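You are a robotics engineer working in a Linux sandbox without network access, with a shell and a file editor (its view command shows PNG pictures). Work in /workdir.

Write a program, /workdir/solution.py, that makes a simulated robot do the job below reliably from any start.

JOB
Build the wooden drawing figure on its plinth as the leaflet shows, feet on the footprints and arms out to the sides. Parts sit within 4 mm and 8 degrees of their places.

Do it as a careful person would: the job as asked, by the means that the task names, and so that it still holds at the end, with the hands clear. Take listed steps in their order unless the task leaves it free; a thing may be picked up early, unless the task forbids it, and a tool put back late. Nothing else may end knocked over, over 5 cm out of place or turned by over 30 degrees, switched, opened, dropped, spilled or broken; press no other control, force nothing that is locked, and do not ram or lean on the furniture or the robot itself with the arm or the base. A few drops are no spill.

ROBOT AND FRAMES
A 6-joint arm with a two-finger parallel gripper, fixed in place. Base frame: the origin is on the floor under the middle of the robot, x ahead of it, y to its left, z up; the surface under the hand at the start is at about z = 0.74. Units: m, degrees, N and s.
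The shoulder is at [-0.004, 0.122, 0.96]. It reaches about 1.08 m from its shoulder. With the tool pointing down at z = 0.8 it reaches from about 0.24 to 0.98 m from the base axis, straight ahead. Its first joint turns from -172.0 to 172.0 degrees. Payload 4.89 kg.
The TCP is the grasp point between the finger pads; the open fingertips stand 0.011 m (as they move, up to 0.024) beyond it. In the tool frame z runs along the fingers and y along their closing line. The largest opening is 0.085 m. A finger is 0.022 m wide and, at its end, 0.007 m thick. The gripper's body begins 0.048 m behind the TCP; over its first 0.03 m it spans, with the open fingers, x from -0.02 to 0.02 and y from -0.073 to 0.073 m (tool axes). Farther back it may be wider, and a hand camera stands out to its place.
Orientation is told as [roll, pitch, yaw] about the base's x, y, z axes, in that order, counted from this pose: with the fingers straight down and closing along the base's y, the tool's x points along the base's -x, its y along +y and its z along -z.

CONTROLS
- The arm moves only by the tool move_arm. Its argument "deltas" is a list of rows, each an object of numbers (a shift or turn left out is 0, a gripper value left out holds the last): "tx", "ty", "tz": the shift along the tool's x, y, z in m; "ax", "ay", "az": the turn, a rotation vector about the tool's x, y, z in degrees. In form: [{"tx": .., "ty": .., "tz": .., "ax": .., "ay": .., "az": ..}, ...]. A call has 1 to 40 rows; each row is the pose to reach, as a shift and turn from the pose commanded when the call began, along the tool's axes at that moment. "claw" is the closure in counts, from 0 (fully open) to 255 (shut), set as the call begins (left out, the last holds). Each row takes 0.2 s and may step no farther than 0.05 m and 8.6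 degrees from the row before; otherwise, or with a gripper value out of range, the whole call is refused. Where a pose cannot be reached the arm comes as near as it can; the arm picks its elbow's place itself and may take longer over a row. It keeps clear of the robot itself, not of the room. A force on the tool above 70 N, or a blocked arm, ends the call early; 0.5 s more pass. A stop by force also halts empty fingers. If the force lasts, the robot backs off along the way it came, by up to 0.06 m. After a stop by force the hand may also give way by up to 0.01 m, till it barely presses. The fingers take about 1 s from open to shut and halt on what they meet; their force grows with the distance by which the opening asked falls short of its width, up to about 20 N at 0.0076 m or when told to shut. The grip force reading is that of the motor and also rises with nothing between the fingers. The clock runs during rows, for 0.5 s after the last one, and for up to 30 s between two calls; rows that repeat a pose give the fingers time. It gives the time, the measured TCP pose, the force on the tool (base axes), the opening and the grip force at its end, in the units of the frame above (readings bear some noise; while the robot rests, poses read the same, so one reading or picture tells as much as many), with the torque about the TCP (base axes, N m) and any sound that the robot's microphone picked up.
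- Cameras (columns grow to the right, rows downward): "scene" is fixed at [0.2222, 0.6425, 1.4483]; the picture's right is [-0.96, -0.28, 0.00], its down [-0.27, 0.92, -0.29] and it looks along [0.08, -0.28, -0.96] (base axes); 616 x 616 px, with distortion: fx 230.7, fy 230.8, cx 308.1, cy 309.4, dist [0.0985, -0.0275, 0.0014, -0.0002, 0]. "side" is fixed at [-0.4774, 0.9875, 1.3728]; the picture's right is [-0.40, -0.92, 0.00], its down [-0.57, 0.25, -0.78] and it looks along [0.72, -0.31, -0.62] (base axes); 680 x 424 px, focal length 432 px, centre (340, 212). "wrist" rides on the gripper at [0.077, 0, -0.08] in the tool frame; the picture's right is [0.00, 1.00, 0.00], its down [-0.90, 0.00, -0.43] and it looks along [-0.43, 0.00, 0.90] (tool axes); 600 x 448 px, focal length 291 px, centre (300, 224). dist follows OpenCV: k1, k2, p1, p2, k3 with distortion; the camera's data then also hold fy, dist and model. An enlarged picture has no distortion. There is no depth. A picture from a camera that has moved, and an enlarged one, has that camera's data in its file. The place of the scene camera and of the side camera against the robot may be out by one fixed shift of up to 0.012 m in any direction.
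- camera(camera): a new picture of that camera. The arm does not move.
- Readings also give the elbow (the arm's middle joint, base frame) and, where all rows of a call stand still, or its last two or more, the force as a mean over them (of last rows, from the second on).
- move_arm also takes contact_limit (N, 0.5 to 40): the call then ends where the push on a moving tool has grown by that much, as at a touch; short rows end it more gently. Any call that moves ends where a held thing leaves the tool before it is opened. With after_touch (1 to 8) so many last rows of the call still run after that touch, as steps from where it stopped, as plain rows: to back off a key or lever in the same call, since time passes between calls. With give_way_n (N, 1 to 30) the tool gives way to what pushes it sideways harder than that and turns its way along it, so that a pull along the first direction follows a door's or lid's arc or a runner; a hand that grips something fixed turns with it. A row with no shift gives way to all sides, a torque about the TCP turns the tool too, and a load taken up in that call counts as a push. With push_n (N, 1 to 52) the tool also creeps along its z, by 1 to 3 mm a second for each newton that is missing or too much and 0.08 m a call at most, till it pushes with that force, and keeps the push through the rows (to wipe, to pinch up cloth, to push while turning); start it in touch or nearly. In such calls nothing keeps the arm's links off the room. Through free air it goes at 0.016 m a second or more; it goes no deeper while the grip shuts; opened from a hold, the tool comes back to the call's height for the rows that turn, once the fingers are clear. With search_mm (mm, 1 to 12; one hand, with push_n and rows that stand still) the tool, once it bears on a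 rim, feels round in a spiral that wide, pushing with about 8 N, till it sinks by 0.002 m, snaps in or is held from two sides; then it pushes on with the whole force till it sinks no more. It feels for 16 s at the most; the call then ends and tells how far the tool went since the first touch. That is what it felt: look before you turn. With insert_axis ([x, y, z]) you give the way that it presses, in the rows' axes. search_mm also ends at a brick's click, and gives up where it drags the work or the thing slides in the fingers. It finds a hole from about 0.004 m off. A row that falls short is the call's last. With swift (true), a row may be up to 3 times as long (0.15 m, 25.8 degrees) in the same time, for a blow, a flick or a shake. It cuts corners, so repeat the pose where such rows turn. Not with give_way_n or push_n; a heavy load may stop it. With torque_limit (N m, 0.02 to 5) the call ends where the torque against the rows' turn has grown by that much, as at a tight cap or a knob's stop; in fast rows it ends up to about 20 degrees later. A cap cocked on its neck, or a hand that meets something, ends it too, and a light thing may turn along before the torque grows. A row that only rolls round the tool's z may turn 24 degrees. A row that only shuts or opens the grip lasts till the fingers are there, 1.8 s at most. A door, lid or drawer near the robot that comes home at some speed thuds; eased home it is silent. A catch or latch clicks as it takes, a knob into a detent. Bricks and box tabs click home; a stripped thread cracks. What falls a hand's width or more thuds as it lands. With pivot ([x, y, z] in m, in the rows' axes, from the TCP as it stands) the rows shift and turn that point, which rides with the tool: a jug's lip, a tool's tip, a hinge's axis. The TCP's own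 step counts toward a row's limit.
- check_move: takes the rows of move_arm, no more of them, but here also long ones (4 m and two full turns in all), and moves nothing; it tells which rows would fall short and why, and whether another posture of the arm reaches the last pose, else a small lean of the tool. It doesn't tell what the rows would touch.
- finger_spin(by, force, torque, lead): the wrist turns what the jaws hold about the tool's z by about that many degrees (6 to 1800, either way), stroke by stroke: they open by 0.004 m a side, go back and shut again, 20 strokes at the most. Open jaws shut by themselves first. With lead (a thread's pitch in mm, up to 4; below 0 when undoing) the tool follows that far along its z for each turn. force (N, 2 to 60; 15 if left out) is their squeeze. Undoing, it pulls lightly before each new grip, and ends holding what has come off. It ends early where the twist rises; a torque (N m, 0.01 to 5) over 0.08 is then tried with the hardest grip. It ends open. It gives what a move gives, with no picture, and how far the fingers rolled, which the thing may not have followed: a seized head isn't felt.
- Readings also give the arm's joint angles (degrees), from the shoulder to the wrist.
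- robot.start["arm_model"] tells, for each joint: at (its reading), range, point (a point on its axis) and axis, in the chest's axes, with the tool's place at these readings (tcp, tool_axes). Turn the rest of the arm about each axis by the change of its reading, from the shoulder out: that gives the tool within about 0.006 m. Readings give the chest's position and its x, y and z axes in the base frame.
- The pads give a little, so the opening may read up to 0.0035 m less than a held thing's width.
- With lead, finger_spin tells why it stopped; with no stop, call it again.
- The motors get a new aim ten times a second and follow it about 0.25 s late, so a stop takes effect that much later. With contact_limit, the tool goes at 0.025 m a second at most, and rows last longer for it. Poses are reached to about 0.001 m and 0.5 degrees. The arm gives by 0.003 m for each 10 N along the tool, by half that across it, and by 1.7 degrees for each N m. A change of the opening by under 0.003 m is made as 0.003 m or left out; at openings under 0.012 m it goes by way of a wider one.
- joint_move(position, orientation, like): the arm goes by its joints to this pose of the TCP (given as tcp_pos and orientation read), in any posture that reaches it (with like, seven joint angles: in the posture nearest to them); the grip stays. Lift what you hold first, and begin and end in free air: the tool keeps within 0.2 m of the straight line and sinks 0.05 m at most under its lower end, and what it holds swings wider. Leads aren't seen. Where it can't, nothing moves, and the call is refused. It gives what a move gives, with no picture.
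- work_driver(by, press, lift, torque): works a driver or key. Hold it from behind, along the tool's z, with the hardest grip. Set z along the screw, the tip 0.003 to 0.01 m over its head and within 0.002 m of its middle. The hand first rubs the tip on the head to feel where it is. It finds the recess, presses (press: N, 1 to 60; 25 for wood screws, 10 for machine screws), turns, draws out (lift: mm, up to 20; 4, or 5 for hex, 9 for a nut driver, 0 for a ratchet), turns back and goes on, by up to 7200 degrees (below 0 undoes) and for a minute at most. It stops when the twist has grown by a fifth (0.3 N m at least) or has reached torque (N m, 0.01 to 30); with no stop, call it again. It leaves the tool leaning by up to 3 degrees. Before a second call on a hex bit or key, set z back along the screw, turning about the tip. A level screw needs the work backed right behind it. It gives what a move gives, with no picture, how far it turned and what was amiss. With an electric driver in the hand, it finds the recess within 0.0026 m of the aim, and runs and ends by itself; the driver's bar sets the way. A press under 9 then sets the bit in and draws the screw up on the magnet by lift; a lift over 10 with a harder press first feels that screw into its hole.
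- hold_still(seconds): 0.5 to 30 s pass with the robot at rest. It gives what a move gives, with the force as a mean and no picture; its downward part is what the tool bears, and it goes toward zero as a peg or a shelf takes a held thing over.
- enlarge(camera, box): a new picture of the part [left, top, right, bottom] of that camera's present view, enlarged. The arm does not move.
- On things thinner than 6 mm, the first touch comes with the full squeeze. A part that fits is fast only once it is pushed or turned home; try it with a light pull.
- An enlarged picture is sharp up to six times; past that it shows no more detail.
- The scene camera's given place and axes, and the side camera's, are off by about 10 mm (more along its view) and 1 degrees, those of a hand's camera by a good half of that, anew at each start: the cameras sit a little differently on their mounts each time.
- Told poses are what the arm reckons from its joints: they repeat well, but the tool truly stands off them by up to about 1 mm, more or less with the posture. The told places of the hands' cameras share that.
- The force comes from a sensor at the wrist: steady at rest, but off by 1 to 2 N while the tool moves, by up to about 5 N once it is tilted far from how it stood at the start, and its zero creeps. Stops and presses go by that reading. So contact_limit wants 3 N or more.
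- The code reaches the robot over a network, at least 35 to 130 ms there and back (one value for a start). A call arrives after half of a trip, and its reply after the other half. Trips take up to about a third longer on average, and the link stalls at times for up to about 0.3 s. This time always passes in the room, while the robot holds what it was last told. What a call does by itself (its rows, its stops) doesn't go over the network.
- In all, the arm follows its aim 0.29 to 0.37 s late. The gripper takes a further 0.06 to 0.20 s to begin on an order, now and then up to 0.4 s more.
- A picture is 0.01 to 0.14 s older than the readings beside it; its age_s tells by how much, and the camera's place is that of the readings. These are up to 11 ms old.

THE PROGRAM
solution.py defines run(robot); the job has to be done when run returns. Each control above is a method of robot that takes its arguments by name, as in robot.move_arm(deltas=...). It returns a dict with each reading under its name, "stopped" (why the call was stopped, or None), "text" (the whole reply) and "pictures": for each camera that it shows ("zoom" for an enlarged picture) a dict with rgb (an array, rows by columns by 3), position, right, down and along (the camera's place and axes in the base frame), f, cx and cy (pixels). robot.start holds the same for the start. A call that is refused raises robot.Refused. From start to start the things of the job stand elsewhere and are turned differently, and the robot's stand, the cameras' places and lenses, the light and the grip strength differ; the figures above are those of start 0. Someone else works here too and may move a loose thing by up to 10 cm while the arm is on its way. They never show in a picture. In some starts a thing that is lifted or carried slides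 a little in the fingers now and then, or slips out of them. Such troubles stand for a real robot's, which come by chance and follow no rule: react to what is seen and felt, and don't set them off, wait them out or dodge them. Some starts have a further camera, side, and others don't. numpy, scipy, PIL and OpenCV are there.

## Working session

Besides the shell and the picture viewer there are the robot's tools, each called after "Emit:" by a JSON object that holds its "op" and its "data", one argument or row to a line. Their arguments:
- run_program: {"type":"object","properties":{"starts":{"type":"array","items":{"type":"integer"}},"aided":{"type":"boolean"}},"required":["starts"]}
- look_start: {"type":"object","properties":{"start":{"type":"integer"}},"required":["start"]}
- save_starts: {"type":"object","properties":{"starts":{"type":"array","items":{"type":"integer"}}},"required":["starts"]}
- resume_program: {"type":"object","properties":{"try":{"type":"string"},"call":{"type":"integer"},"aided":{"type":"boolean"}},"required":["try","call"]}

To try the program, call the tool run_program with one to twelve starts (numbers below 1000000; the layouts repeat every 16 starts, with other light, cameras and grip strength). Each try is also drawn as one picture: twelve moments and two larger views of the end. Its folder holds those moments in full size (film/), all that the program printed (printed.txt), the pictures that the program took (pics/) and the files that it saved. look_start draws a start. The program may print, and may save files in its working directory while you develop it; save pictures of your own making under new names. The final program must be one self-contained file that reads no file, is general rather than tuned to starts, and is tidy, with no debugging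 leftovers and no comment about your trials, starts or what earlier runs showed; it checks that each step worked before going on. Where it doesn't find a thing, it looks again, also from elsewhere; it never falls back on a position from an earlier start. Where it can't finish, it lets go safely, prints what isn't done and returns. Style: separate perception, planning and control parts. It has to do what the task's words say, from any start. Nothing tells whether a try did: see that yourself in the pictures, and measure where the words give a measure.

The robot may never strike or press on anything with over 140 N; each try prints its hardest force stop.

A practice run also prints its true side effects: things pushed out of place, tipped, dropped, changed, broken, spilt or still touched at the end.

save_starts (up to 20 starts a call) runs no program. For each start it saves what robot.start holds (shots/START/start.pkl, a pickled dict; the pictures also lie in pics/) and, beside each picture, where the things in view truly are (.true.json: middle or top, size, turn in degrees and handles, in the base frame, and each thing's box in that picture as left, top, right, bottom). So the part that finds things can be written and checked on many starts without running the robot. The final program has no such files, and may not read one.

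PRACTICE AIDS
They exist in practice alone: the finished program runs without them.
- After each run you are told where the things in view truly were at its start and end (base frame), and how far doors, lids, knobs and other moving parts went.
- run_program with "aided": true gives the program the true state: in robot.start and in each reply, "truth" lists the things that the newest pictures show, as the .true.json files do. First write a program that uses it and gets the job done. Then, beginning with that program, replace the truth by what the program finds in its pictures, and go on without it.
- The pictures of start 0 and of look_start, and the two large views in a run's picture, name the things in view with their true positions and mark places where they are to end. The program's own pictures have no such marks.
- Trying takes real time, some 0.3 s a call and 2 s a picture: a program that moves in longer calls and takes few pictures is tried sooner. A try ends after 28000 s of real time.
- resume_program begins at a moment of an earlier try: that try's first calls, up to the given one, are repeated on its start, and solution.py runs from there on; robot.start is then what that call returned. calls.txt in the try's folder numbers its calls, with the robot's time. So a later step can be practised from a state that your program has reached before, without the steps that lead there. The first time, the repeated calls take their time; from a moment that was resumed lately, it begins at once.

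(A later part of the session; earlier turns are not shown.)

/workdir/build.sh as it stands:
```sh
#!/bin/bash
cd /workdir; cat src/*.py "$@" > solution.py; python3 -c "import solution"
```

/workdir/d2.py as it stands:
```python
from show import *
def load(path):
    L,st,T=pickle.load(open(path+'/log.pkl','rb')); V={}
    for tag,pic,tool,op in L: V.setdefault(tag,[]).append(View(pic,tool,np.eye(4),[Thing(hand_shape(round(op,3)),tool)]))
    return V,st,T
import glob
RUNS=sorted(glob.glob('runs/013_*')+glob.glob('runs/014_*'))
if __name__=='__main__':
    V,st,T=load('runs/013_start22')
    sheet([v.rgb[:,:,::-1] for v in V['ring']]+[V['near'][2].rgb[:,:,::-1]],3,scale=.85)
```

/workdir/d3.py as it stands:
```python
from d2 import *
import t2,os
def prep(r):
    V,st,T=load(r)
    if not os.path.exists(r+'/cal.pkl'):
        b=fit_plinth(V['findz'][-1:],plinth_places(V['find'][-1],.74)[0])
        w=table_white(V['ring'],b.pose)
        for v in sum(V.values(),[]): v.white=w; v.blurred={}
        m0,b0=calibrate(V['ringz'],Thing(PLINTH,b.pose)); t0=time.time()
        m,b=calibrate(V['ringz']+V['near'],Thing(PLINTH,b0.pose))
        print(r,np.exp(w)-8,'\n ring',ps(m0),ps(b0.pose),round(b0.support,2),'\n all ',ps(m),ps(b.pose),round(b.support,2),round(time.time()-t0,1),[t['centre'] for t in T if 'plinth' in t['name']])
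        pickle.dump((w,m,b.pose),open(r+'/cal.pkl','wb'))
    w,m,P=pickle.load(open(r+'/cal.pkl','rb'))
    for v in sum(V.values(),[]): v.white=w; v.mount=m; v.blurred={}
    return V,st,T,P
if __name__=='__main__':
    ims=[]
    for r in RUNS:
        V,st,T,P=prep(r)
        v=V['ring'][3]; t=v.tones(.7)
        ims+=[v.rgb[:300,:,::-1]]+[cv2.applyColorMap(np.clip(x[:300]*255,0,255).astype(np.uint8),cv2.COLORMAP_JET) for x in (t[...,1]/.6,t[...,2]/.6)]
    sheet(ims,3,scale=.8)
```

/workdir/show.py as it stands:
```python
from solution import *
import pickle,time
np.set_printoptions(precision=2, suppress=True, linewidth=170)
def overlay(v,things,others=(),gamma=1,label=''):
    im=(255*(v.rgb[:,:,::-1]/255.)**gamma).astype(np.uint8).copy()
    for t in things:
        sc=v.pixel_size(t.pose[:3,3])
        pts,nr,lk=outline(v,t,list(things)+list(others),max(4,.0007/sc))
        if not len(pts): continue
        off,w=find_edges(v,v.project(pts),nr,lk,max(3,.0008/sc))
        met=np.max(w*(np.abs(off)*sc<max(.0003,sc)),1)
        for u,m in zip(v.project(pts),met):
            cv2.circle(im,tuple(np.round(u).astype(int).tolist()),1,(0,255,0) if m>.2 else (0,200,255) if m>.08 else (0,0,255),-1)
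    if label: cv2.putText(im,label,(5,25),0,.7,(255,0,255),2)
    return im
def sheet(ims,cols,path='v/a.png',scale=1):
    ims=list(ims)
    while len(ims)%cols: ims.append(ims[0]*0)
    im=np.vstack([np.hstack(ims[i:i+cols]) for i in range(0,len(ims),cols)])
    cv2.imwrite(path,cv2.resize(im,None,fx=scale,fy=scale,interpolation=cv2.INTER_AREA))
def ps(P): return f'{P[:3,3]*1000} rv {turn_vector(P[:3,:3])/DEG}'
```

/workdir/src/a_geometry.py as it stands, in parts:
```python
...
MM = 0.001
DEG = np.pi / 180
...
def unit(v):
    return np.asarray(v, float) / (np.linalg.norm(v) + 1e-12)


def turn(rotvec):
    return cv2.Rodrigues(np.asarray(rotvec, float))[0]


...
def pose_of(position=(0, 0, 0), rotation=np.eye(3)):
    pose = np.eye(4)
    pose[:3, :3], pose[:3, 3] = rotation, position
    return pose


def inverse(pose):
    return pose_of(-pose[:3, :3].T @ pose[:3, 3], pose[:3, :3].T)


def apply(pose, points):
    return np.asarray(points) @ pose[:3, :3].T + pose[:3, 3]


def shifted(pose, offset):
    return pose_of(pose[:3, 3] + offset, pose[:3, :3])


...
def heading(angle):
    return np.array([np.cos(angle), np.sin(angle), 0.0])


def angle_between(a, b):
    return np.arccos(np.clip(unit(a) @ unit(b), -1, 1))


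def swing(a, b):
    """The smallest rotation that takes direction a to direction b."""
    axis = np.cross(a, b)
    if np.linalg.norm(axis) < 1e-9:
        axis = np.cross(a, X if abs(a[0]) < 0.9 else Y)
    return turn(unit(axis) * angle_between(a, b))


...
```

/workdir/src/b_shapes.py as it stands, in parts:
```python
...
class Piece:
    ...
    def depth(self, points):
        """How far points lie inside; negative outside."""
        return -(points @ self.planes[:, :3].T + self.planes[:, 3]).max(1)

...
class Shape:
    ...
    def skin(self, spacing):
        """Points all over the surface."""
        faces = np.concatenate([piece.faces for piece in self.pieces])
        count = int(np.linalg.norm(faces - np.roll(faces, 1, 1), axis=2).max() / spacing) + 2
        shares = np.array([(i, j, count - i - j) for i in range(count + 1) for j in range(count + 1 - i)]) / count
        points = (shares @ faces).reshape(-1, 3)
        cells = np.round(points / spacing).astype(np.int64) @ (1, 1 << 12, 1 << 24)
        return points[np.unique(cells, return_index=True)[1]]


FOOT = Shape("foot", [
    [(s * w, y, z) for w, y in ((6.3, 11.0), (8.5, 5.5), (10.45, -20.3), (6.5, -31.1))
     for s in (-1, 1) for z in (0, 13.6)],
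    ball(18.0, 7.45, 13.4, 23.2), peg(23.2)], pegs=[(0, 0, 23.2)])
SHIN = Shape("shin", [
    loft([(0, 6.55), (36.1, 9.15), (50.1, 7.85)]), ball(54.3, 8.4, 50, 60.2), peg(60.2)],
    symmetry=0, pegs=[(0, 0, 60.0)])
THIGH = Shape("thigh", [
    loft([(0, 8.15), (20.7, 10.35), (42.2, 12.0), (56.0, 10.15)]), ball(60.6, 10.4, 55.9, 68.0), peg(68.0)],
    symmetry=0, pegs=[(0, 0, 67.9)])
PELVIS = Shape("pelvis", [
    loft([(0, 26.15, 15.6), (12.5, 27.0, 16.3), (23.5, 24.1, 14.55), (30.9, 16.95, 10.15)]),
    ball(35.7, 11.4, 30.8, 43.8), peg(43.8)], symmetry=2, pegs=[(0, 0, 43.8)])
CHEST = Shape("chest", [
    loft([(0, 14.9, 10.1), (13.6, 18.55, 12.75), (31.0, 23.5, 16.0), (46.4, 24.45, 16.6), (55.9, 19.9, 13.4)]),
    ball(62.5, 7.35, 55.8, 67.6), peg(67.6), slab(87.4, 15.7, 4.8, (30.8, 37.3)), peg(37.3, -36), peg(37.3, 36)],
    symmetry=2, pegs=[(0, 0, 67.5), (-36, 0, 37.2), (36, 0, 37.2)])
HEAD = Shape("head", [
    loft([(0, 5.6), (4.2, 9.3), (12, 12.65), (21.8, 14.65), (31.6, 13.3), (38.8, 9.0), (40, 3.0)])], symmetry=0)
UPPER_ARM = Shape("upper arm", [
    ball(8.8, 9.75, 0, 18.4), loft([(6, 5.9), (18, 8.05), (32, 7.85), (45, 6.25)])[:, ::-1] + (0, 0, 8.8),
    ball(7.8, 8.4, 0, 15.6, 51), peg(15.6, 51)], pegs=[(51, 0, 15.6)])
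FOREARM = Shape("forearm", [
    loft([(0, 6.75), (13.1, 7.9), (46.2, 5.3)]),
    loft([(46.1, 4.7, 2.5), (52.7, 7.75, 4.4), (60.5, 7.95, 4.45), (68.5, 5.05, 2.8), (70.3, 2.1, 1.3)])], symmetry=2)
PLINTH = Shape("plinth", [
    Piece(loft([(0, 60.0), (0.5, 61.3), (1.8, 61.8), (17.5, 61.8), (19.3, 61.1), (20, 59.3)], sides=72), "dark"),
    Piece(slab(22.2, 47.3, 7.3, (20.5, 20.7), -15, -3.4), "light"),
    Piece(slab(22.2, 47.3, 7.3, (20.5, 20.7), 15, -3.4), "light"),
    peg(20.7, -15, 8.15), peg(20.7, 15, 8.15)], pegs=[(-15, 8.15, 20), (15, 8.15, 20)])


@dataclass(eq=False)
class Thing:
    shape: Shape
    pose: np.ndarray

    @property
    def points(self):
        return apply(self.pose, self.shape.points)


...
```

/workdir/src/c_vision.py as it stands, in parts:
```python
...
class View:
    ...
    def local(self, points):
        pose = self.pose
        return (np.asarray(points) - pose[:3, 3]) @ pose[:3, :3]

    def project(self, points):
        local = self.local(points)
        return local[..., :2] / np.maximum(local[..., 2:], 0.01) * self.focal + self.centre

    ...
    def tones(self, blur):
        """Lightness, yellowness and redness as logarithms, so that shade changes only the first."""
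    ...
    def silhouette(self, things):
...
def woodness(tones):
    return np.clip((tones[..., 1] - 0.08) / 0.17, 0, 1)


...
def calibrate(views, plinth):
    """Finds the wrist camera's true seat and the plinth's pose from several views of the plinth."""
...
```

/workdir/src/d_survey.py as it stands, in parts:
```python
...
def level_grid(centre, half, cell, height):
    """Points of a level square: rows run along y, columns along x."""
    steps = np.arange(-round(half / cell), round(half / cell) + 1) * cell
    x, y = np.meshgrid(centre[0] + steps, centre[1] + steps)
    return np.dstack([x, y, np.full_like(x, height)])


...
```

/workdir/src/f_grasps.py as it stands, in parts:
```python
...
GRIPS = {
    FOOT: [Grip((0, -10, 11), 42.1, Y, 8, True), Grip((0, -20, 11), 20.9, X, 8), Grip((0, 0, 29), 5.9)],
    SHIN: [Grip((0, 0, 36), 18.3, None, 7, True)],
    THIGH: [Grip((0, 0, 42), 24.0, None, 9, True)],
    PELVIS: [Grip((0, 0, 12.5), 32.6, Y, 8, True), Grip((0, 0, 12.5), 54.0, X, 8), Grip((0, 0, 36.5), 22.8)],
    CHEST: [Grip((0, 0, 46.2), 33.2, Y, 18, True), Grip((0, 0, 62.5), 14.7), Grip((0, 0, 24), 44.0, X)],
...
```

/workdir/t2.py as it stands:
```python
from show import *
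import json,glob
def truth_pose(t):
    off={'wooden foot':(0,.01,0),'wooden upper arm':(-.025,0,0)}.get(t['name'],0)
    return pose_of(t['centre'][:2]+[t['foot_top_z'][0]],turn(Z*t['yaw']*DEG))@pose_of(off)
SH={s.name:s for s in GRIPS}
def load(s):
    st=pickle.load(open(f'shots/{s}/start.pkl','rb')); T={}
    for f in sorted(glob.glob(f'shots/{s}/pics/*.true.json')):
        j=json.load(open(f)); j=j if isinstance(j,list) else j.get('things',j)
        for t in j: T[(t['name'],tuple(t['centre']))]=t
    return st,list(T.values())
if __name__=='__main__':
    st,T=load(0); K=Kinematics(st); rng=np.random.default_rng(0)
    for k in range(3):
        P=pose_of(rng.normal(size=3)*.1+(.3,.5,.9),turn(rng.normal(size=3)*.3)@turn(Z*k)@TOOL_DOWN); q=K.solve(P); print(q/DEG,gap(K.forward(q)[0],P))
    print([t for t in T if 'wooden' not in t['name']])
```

```bash
cd /workdir && python3 - <<'E'
import re
p='src/b_shapes.py'; s=open(p).read()
s=s.replace('''        return points[np.unique(cells, return_index=True)[1]]

''','''        return points[np.unique(cells, return_index=True)[1]]

    @functools.cached_property
    def middle(self):
        """The centre of mass."""
        samples = np.random.default_rng(0).uniform(self.points.min(0), self.points.max(0), (20000, 3))
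        inside = samples[np.any([piece.depth(samples) > 0 for piece in self.pieces], 0)]
        return inside.mean(0) * ((1, 1, 1) if self.symmetry == 1 else Z)

    @functools.cached_property
    def rests(self):
        """The poses in which the shape can rest on a level floor at the origin, the upright one first."""
        faces = ConvexHull(self.points).equations
        downs, heights = faces[:, :3], -faces[:, 3] - faces[:, :3] @ self.middle
        chosen = [-Z]
        for index in np.argsort(heights):
            down = downs[index]
            lowest = heights[index] <= np.max((self.points - self.middle) @ down_cone(down, 3 * DEG).T, 0).min() + 2e-5
            known = any(angle_between(pose[:3, :3] @ down, other) < 25 * DEG
                        for pose in alike(self, np.eye(4)) for other in chosen)
            if lowest and not known:
                chosen.append(down)
        return [stood(self, swing(down, -Z), (0, 0, 0)) for down in chosen]


def down_cone(down, angle):
    return np.array([swing(Z, down) @ unit(Z + angle * heading(k * 45 * DEG)) for k in range(8)])


def stood(shape, rotation, spot):
    """The pose with this rotation that has the shape's middle over the spot and its lowest point level with it."""
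    return pose_of(spot - np.r_[rotation[:2] @ shape.middle, np.min(shape.points @ rotation[2])], rotation)


def alike(shape, pose):
    """The poses in which a shape looks the same."""
    count = shape.symmetry or 24
    return [pose @ pose_of(rotation=turn(Z * 2 * np.pi * k / count)) for k in range(count)]

''',1)
open(p,'w').write(s)
p='src/f_grasps.py'; s=open(p).read()
s=re.sub(r'def alike\(shape, pose\):.*?\n\n\n','',s,flags=re.S)
open(p,'w').write(s)
p='src/c_vision.py'; s=open(p).read()
s=s.replace('''    return np.clip((tones[..., 1] - 0.08) / 0.17, 0, 1)
''','''    """From 0 to 1: how much a tone looks like the figure's pale wood, which is more yellow than red."""
    yellow, red = tones[..., 1], tones[..., 2]
    return np.clip(np.minimum.reduce([(yellow - 0.07) / 0.12, (yellow - red + 0.06) / 0.08, (0.72 - yellow) / 0.1]), 0, 1)
''')
open(p,'w').write(s)
E
./build.sh; python3 - <<'E'
from show import *
for s in GRIPS:
    t0=time.time(); R=s.rests
    print(s.name,s.middle*1000,round(time.time()-t0,2))
    for r in R: print('    down',-r[2,:3],'angle',round(angle_between(r[2,:3],Z)/DEG),'h',round(apply(r,s.middle)[2]*1000,1))
E
```

```text
foot [ 0.03 -8.71  8.62] 0.12
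    down [-0. -0. -1.] angle 0 h 8.6
    down [ 1.    0.08 -0.  ] angle 90 h 9.5
    down [-1.    0.08 -0.  ] angle 90 h 9.6
    down [ 0.44 -0.44  0.78] angle 142 h 16.6
    down [-0.44 -0.44  0.78] angle 142 h 16.6
    down [ 0.   -0.56  0.83] angle 146 h 16.6
    down [-0.  1. -0.] angle 90 h 19.7
    down [-0. -1. -0.] angle 90 h 22.4
shin [ 0.    0.   32.43] 0.44
    down [-0. -0. -1.] angle 0 h 32.4
    down [ 0.99 -0.08 -0.07] angle 86 h 8.8
    down [ 0. -0.  1.] angle 180 h 37.9
thigh [ 0.    0.   36.03] 0.52
    down [-0. -0. -1.] angle 0 h 36.0
    down [-0.85  0.52 -0.08] angle 86 h 11.5
    down [ 0. -0.  1.] angle 180 h 42.1
pelvis [-0.    0.   16.92] 0.22
    down [-0. -0. -1.] angle 0 h 16.9
    down [0.05 0.99 0.16] angle 99 h 15.4
    down [ 0.81 -0.1   0.58] angle 126 h 23.2
    down [ 0. -0.  1.] angle 180 h 37.0
chest [-0.    0.   32.74] 0.2
    down [-0. -0. -1.] angle 0 h 32.7
    down [ 0.05  0.98 -0.18] angle 79 h 16.0
    down [ 0.7   0.25 -0.67] angle 48 h 32.7
    down [-0.7   0.25 -0.67] angle 48 h 32.7
    down [ 1. -0. -0.] angle 90 h 43.7
    down [ 0. -0.  1.] angle 180 h 45.0
head [ 0.    0.   21.17] 0.5
    down [-0. -0. -1.] angle 0 h 21.2
    down [-0.51 -0.84 -0.2 ] angle 78 h 14.2
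    down [ 0. -0.  1.] angle 180 h 18.8
upper arm [23.65  0.17  8.92] 0.32
    down [-0. -0. -1.] angle 0 h 8.9
    down [0.04 0.94 0.33] angle 109 h 8.7
    down [ 0.02  0.97 -0.22] angle 77 h 9.0
    down [ 0.04 -0.94  0.33] angle 109 h 9.0
    down [ 0.02  0.78 -0.63] angle 51 h 9.3
    down [ 0.02 -0.97 -0.22] angle 77 h 9.3
    down [ 0.02 -0.78 -0.63] angle 51 h 9.5
    down [-0.06  0.72  0.69] angle 134 h 11.0
    down [-0.06 -0.72  0.69] angle 134 h 11.2
    down [-0.13  0.32  0.94] angle 159 h 12.6
    down [-0.13 -0.32  0.94] angle 159 h 12.7
forearm [ 0.    0.   28.89] 0.26
    down [-0. -0. -1.] angle 0 h 28.9
    down [-0.04 -1.    0.07] angle 94 h 6.7
    down [-0.43  0.9   0.06] angle 93 h 7.0
    down [0.52 0.85 0.05] angle 93 h 7.1
    down [ 0.8  -0.59  0.02] angle 91 h 7.6
    down [-0.85 -0.52  0.01] angle 91 h 7.6
    down [ 0.99 -0.14  0.  ] angle 90 h 7.9
    down [ 0. -0.  1.] angle 180 h 41.4
```

```bash
cd /workdir && sed -i 's/down_cone(down, 3 \* DEG)/down_cone(down, 7 * DEG)/' src/b_shapes.py && cat >> src/d_survey.py <<'E'
def wood_map(view, known):
    """How wooden each pixel is and whether it counts; wide wooden areas are furniture, and known things are left out."""
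    wood = woodness(view.tones(0.7)).astype(np.float32)
    wide = cv2.morphologyEx((wood > 0.4).astype(np.uint8), cv2.MORPH_OPEN, np.ones((45, 45), np.uint8))
    wood[cv2.dilate(wide, np.ones((25, 25), np.uint8)) > 0] = 0
    hidden = cv2.dilate(view.silhouette(view.screens), np.ones((15, 15), np.uint8))
    hidden |= cv2.dilate(view.silhouette(known), np.ones((5, 5), np.uint8))
    return np.dstack([wood, np.ones_like(wood)]) * (1 - hidden[..., None].astype(np.float32))


def look_up(view, image, points):
    """The image's values where the points show, and zeros where they don't."""
    pixels = np.where(view.local(points)[..., 2:] > 0.03, view.project(points), -9.0)
    return cv2.remap(image, pixels.astype(np.float32), None, cv2.INTER_LINEAR, borderMode=cv2.BORDER_CONSTANT)


class Finder:
    """Finds loose parts in pictures taken from several sides."""
    CELL = 2 * MM
    FLOORS = (0, 12 * MM, 20 * MM)  # the table, the peg board and the plinth

    def __init__(self, views, table, known, shapes):
        self.views, self.table, self.known, self.shapes = views, table, list(known), shapes
        self.maps = [wood_map(view, known) for view in views]

    def agreement(self, points):
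        """From 0 to 1: how well the pictures agree that there is wood at the points."""
        wood, count = np.moveaxis(sum(look_up(view, image, points) for view, image in zip(self.views, self.maps)), -1, 0)
        return np.clip((wood - 1.2) / (count - 0.9 + 1e-6) * 2 - 1, 0, 1) * (count > 1.5)

    def seeds(self, centre, half):
        """Places where something wooden stands, the bulkiest first."""
        grids = [level_grid(centre, half, 4 * MM, self.table + height) for height in (0.007, 0.014, 0.021, 0.028)]
        bulk = cv2.GaussianBlur(sum(self.agreement(grid) for grid in grids), (0, 0), 2.5)
        peaks = (bulk == ndimage.maximum_filter(bulk, 7)) & (bulk > 0.2)
        return grids[0][peaks][np.argsort(-bulk[peaks])] * (1, 1, 0) + Z * self.table

    def still_there(self, seed):
        grids = [level_grid(seed, 0.016, 4 * MM, self.table + height) for height in (0.007, 0.014, 0.021, 0.028)]
        return sum(self.agreement(grid).sum() for grid in grids) > 6

    def guesses(self):
        for shape in self.shapes:
            for index, rest in enumerate(shape.rests):
                turns = 18 if index else 18 // shape.symmetry if shape.symmetry else 1
                for k in range(turns):
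                    yield shape, index, pose_of(rotation=turn(Z * k * 20 * DEG)) @ rest

    def matches(self, seed):
        """For each way that a part may stand near the seed, the wooden area that it explains, the largest first."""
        level, size, play = 0.015, 61, 18
        grid = level_grid(seed, (size + play) * self.CELL, self.CELL, self.table + level)
        shifts = level_grid((0, 0), 10 * self.CELL, self.CELL, 0)
        sights = []
        for view, image in zip(self.views, self.maps):
            wood, count = np.moveaxis(look_up(view, image, grid), -1, 0)
            eye = view.pose[:3, 3] - grid[size + play, size + play]
            if count[size:-size, size:-size].mean() > 0.3 and np.hypot(*eye[:2]) < 1.5 * eye[2]:
                sights.append((eye, wood - 0.45 * count))
        found = []
        for shape, index, pose in self.guesses() if sights else ():
            scores = np.zeros((len(self.FLOORS), *shifts.shape[:2]))
            pieces = [apply(pose, piece.points) - Z * level for piece in shape.pieces]
            for eye, evidence in sights:
                flat = [(eye + (points - eye) * eye[2] / (eye[2] - points[:, 2:]))[:, :2] / self.CELL for points in pieces]
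                area = covered(evidence, flat, play)
                for floor, score in zip(self.FLOORS, scores):
                    x, y = np.clip(np.round(play - 10 - eye[:2] / eye[2] * floor / self.CELL), 0, 2 * play - 20).astype(int)
                    score += area[y:y + 21, x:x + 21]
            floor, y, x = np.unravel_index(scores.argmax(), scores.shape)
            found.append((scores.max() / len(sights) * self.CELL ** 2, index,
                          Thing(shape, shifted(pose, seed + shifts[y, x] + Z * self.FLOORS[floor]))))
        return sorted(found, key=lambda match: -match[0])

    def explain(self, thing):
        self.known.append(thing)
        for view, image in zip(self.views, self.maps):
            image[cv2.dilate(view.silhouette([thing]), np.ones((5, 5), np.uint8)) > 0] = 0


def covered(evidence, outlines, play):
    """The sum of the evidence under convex outlines, drawn round its middle, for each shift up to the play."""
    middle = len(evidence) // 2
    corners = np.clip(np.concatenate(outlines), play - middle + 1, middle - play - 1)
    low, high = np.floor(corners.min(0)).astype(int), np.ceil(corners.max(0)).astype(int) + 1
    mask = np.zeros((high - low)[::-1] * 3, np.uint8)
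    for points in outlines:
        cv2.fillConvexPoly(mask, cv2.convexHull(np.round(((points - low) * 3 + 1) * 8).astype(np.int32)), 255, shift=3)
    mask = cv2.resize(mask, None, fx=1 / 3, fy=1 / 3, interpolation=cv2.INTER_AREA).astype(np.float32) / 255
    (left, top), (right, bottom) = middle + low - play, middle + high + play
    return cv2.matchTemplate(np.ascontiguousarray(evidence[top:bottom, left:right]), mask, cv2.TM_CCORR)


E
cat > d5.py <<'E'
from d3 import *
import sys
for r in RUNS[int(sys.argv[1]):int(sys.argv[2])]:
    V,st,T,P=prep(r); T=[t for t in T if 'wooden' in t['name']]; t0=time.time()
    F=Finder(V['ring'],P[2,3],[],list(GRIPS)); S=F.seeds(P[:3,3],.6); print(r,len(S),round(time.time()-t0,1))
    for s in S:
        if not F.still_there(s): continue
        t0=time.time(); M=F.matches(s); t=min(T,key=lambda t:np.linalg.norm(t['centre'][:2]-s[:2])); d=np.linalg.norm(t['centre'][:2]-s[:2])
        top=[]
        for m in M:
            if not any(o[2].shape is m[2].shape and o[1]==m[1] for o in top): top.append(m)
        print(f"{t['name'][7:]:9s} {t['tilt']:2.0f} d{d*1000:3.0f} |",' '.join(f"{m[2].shape.name}{m[1]}:{m[0]*1e6:.0f}" for m in top[:4]),round(time.time()-t0,1))
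        if M and M[0][0]>80e-6: F.explain(M[0][2])
E
./build.sh; (python3 d5.py 0 1 > o1.txt &  python3 d5.py 2 3 > o2.txt; wait; cat o1.txt o2.txt)
```

```text
runs/013_start16 22 0.2
pelvis     0 d  1 | pelvis0:940 pelvis1:745 head1:653 foot3:652 4.1
chest      0 d  1 | chest0:1554 chest3:1116 chest2:1074 pelvis0:1032 0.9
chest      0 d379 |  0.0
chest      0 d337 |  0.0
thigh      0 d400 |  0.0
head       0 d  1 | head1:545 head0:537 head2:525 foot5:477 1.1
chest      0 d489 |  0.0
foot       0 d  1 | foot0:472 head1:433 foot2:429 foot1:420 1.1
foot       0 d  4 | foot0:483 foot1:428 foot2:423 head1:396 1.1
foot       0 d404 |  0.0
thigh      0 d  3 | thigh0:582 shin0:512 forearm0:451 foot6:407 1.1
thigh      0 d  1 | thigh0:532 shin0:503 forearm0:430 foot7:423 1.1
upper arm  0 d  5 | upper arm3:501 upper arm0:491 upper arm5:483 upper arm6:481 1.1
foot       0 d295 |  0.0
upper arm  0 d  9 | upper arm1:523 upper arm0:521 upper arm7:519 upper arm6:515 0.6
shin       0 d  2 | shin0:376 forearm0:342 foot7:264 foot6:263 1.1
shin       0 d  2 | thigh0:439 shin0:431 forearm0:391 foot6:346 1.1
forearm    0 d  1 | forearm0:316 shin0:254 foot6:190 foot7:189 1.1
forearm    0 d  1 | forearm0:382 shin0:368 thigh0:263 foot6:238 1.1
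pelvis     0 d132 | foot7:434 foot3:433 foot4:426 head0:419 1.0
chest      0 d167 | foot3:16 foot5:12 foot4:11 foot6:9 0.3
chest      0 d195 | upper arm9:46 chest3:42 chest2:39 upper arm7:35 0.2
runs/013_start22 17 0.2
pelvis     0 d  2 | pelvis0:732 head1:613 foot4:596 foot3:585 4.1
chest      0 d  1 | chest0:1377 chest2:1162 pelvis0:1110 chest3:1083 0.9
chest      0 d401 |  0.0
thigh     86 d  1 | thigh1:727 upper arm9:675 shin1:654 upper arm7:649 1.1
head       0 d  3 | head0:398 head2:387 foot6:353 foot7:346 1.1
foot       0 d  2 | foot0:428 foot1:373 foot2:366 head1:360 1.1
foot       0 d  4 | foot0:452 foot2:398 foot1:392 head1:388 1.1
chest      0 d334 |  0.0
upper arm  0 d  3 | upper arm0:588 upper arm4:580 upper arm2:569 upper arm6:565 1.0
thigh      0 d  0 | thigh0:507 shin0:457 forearm0:393 foot6:392 1.1
upper arm  0 d  8 | upper arm1:509 upper arm7:499 upper arm2:484 upper arm0:481 1.1
shin      86 d  2 | forearm1:374 upper arm8:363 forearm4:358 upper arm3:357 1.1
shin       0 d  2 | shin0:520 forearm0:479 foot6:382 foot7:371 0.9
forearm    0 d  1 | forearm0:391 shin0:321 foot7:205 foot6:204 1.1
thigh     86 d124 | foot4:412 foot3:397 foot5:383 head0:381 1.0
forearm    0 d  2 | forearm0:391 shin0:386 thigh0:281 foot7:241 1.1
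chest      0 d229 | upper arm7:12 upper arm1:12 foot5:12 foot3:11 0.2
```

```bash
cd /workdir && sed -i 's/down_cone(down, 7 \* DEG)/down_cone(down, 14 * DEG)/' src/b_shapes.py && cat >> src/d_survey.py <<'E'
def stereo_points(views):
    """Points in the room at which features of two pictures meet."""
    sift, features, points = cv2.SIFT_create(contrastThreshold=0.02), [], [np.zeros((0, 3))]
    for view in views:
        free = 1 - cv2.dilate(view.silhouette(view.screens), np.ones((15, 15), np.uint8))
        keys, looks = sift.detectAndCompute(cv2.cvtColor(view.rgb, cv2.COLOR_RGB2GRAY), free)
        if len(keys) > 1:
            rays = view.rays([key.pt for key in keys])
            features.append((view.pose[:3, 3], rays / np.linalg.norm(rays, axis=1)[:, None], looks))
    for (eye, rays, looks), (other_eye, other_rays, other_looks) in itertools.combinations(features, 2):
        pairs = [(best.queryIdx, best.trainIdx) for best, second in cv2.BFMatcher().knnMatch(looks, other_looks, 2)
                 if best.distance < 0.8 * second.distance]
        a, b = (some[np.array(pairs, int).reshape(-1, 2)[:, k]] for k, some in enumerate((rays, other_rays)))
        normals, base = np.cross(a, b), other_eye - eye
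        sines = np.linalg.norm(normals, axis=1) + 1e-9
        reach = np.sum(np.cross(base, b) * normals, 1) / sines ** 2
        good = (sines > 0.12) & (np.abs(normals @ base) / sines < 3 * MM) & (reach > 0.1) & (reach < 1.0)
        points.append((eye + a * reach[:, None])[good])
    return np.concatenate(points)


E
cat > d6.py <<'E'
from d3 import *
ims=[]
for r in RUNS:
    V,st,T,P=prep(r); t0=time.time(); p=apply(inverse(P),stereo_points(V['ring'])); print(len(p),round(time.time()-t0,1),[(apply(inverse(P),t['centre']),t['yaw']) for t in T if 'leaf' in t['name']])
    a=np.full((300,400,3),255,np.uint8); b=a.copy()
    for q in p:
        if q[2]>-.02:
            c=(0,0,255) if q[2]>.09 else (255,0,0) if q[2]>.015 else (150,150,150)
            cv2.circle(a,(int(200+q[0]*350),int(230-q[1]*350)),1,c,-1); cv2.circle(b,(int(150+q[1]*400),int(280-q[2]*400)),1,c,-1)
    ims+=[a,b]
sheet(ims,4)
E
./build.sh; python3 d6.py; python3 - <<'E'
from show import *
for s in GRIPS: print(s.name,[round(angle_between(r[2,:3],Z)/DEG) for r in s.rests])
E
```

```text
929 0.5 []
716 0.4 []
966 0.5 []
800 0.5 []
928 0.5 []
605 0.5 []
foot [0, 90, 90, 146, 90, 90]
shin [0, 86]
thigh [0, 86]
pelvis [0, 99]
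chest [0, 79]
head [0, 78, 180]
upper arm [0, 109, 77, 109, 51, 77, 51]
forearm [0, 94, 93, 93, 91, 91, 90]
```

View /workdir/v/a.png

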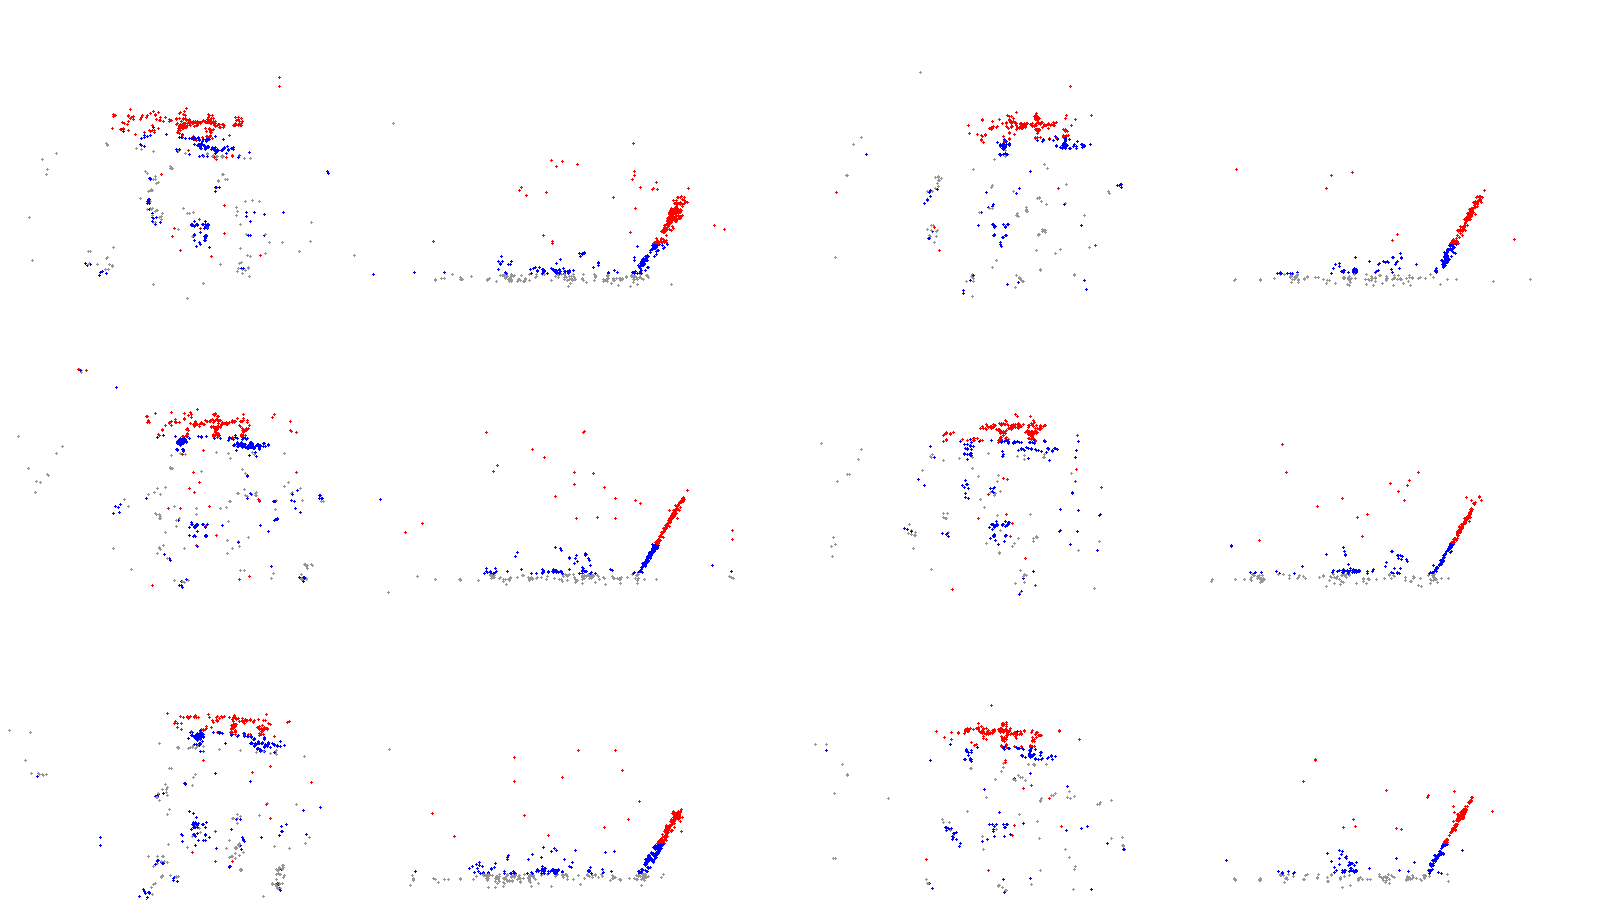

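```bash
cd /workdir && cat > d7.py <<'E'
from d3 import *
ims=[]
for r in ('runs/013_start16','runs/013_start31'):
    V,st,T,P=prep(r)
    ims+=[overlay(v,[Thing(PLINTH,P)],gamma=.7) for v in V['ringz'][1::5]+V['near']]
sheet(ims,4,scale=.62)
E
python3 d7.py
```

```text
(no output)
```

View /workdir/v/a.png

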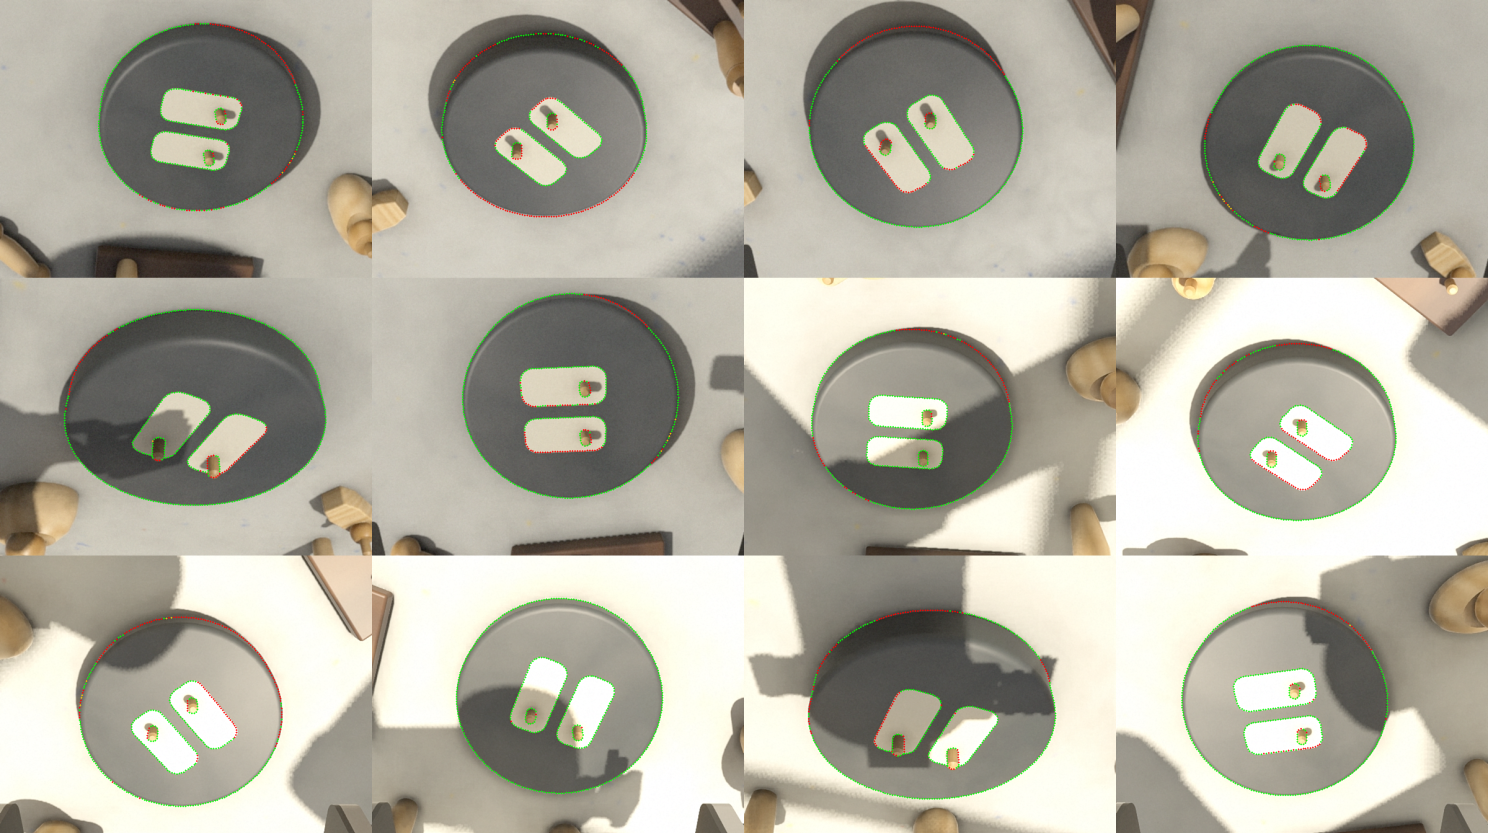

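```bash
cd /workdir && cat > d8.py <<'E'
from d3 import *
for r in RUNS:
    V,st,T,P=prep(r); out=[]
    base={id(v):(v.focal,v.centre.copy()) for v in sum(V.values(),[])}
    for k in (.96,.98,1,1.02,1.04):
        for v in sum(V.values(),[]): v.focal=base[id(v)][0]*k
        m,b=calibrate(V['ringz']+V['near'],Thing(PLINTH,P))
        for v in V['ring']: v.mount=m
        p=stereo_points(V['ring'])
        out.append(f'{k}: z{m[2,3]*1000:.0f} s{b.support:.2f} n{len(p)} P{b.pose[2,3]*1000:.1f}')
    print(r[-2:],' | '.join(out))
E
python3 d8.py
```

```text
16 0.96: z35 s0.49 n785 P738.0 | 0.98: z24 s0.58 n899 P738.6 | 1: z18 s0.72 n929 P738.6 | 1.02: z13 s0.55 n897 P738.7 | 1.04: z8 s0.48 n782 P738.7
21 0.96: z12 s0.54 n552 P746.3 | 0.98: z6 s0.66 n680 P739.4 | 1: z0 s0.81 n716 P739.2 | 1.02: z-6 s0.63 n680 P738.9 | 1.04: z-10 s0.52 n580 P738.7
22 0.96: z22 s0.60 n799 P739.4 | 0.98: z11 s0.66 n940 P738.3 | 1: z4 s0.84 n966 P739.2 | 1.02: z-3 s0.62 n905 P739.5 | 1.04: z-12 s0.53 n821 P737.7
26 0.96: z17 s0.58 n812 P734.3 | 0.98: z2 s0.61 n893 P738.1 | 1: z-5 s0.74 n800 P738.3 | 1.02: z-10 s0.56 n695 P738.1 | 1.04: z-15 s0.49 n590 P738.1
28 0.96: z11 s0.47 n794 P743.2 | 0.98: z6 s0.63 n931 P739.9 | 1: z-1 s0.79 n928 P739.5 | 1.02: z-6 s0.60 n849 P739.4 | 1.04: z-12 s0.45 n725 P739.2
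31 0.96: z4 s0.49 n619 P739.6 | 0.98: z-1 s0.57 n623 P739.6 | 1: z-7 s0.66 n605 P739.5 | 1.02: z-12 s0.57 n505 P739.6 | 1.04: z-17 s0.51 n408 P739.4
```

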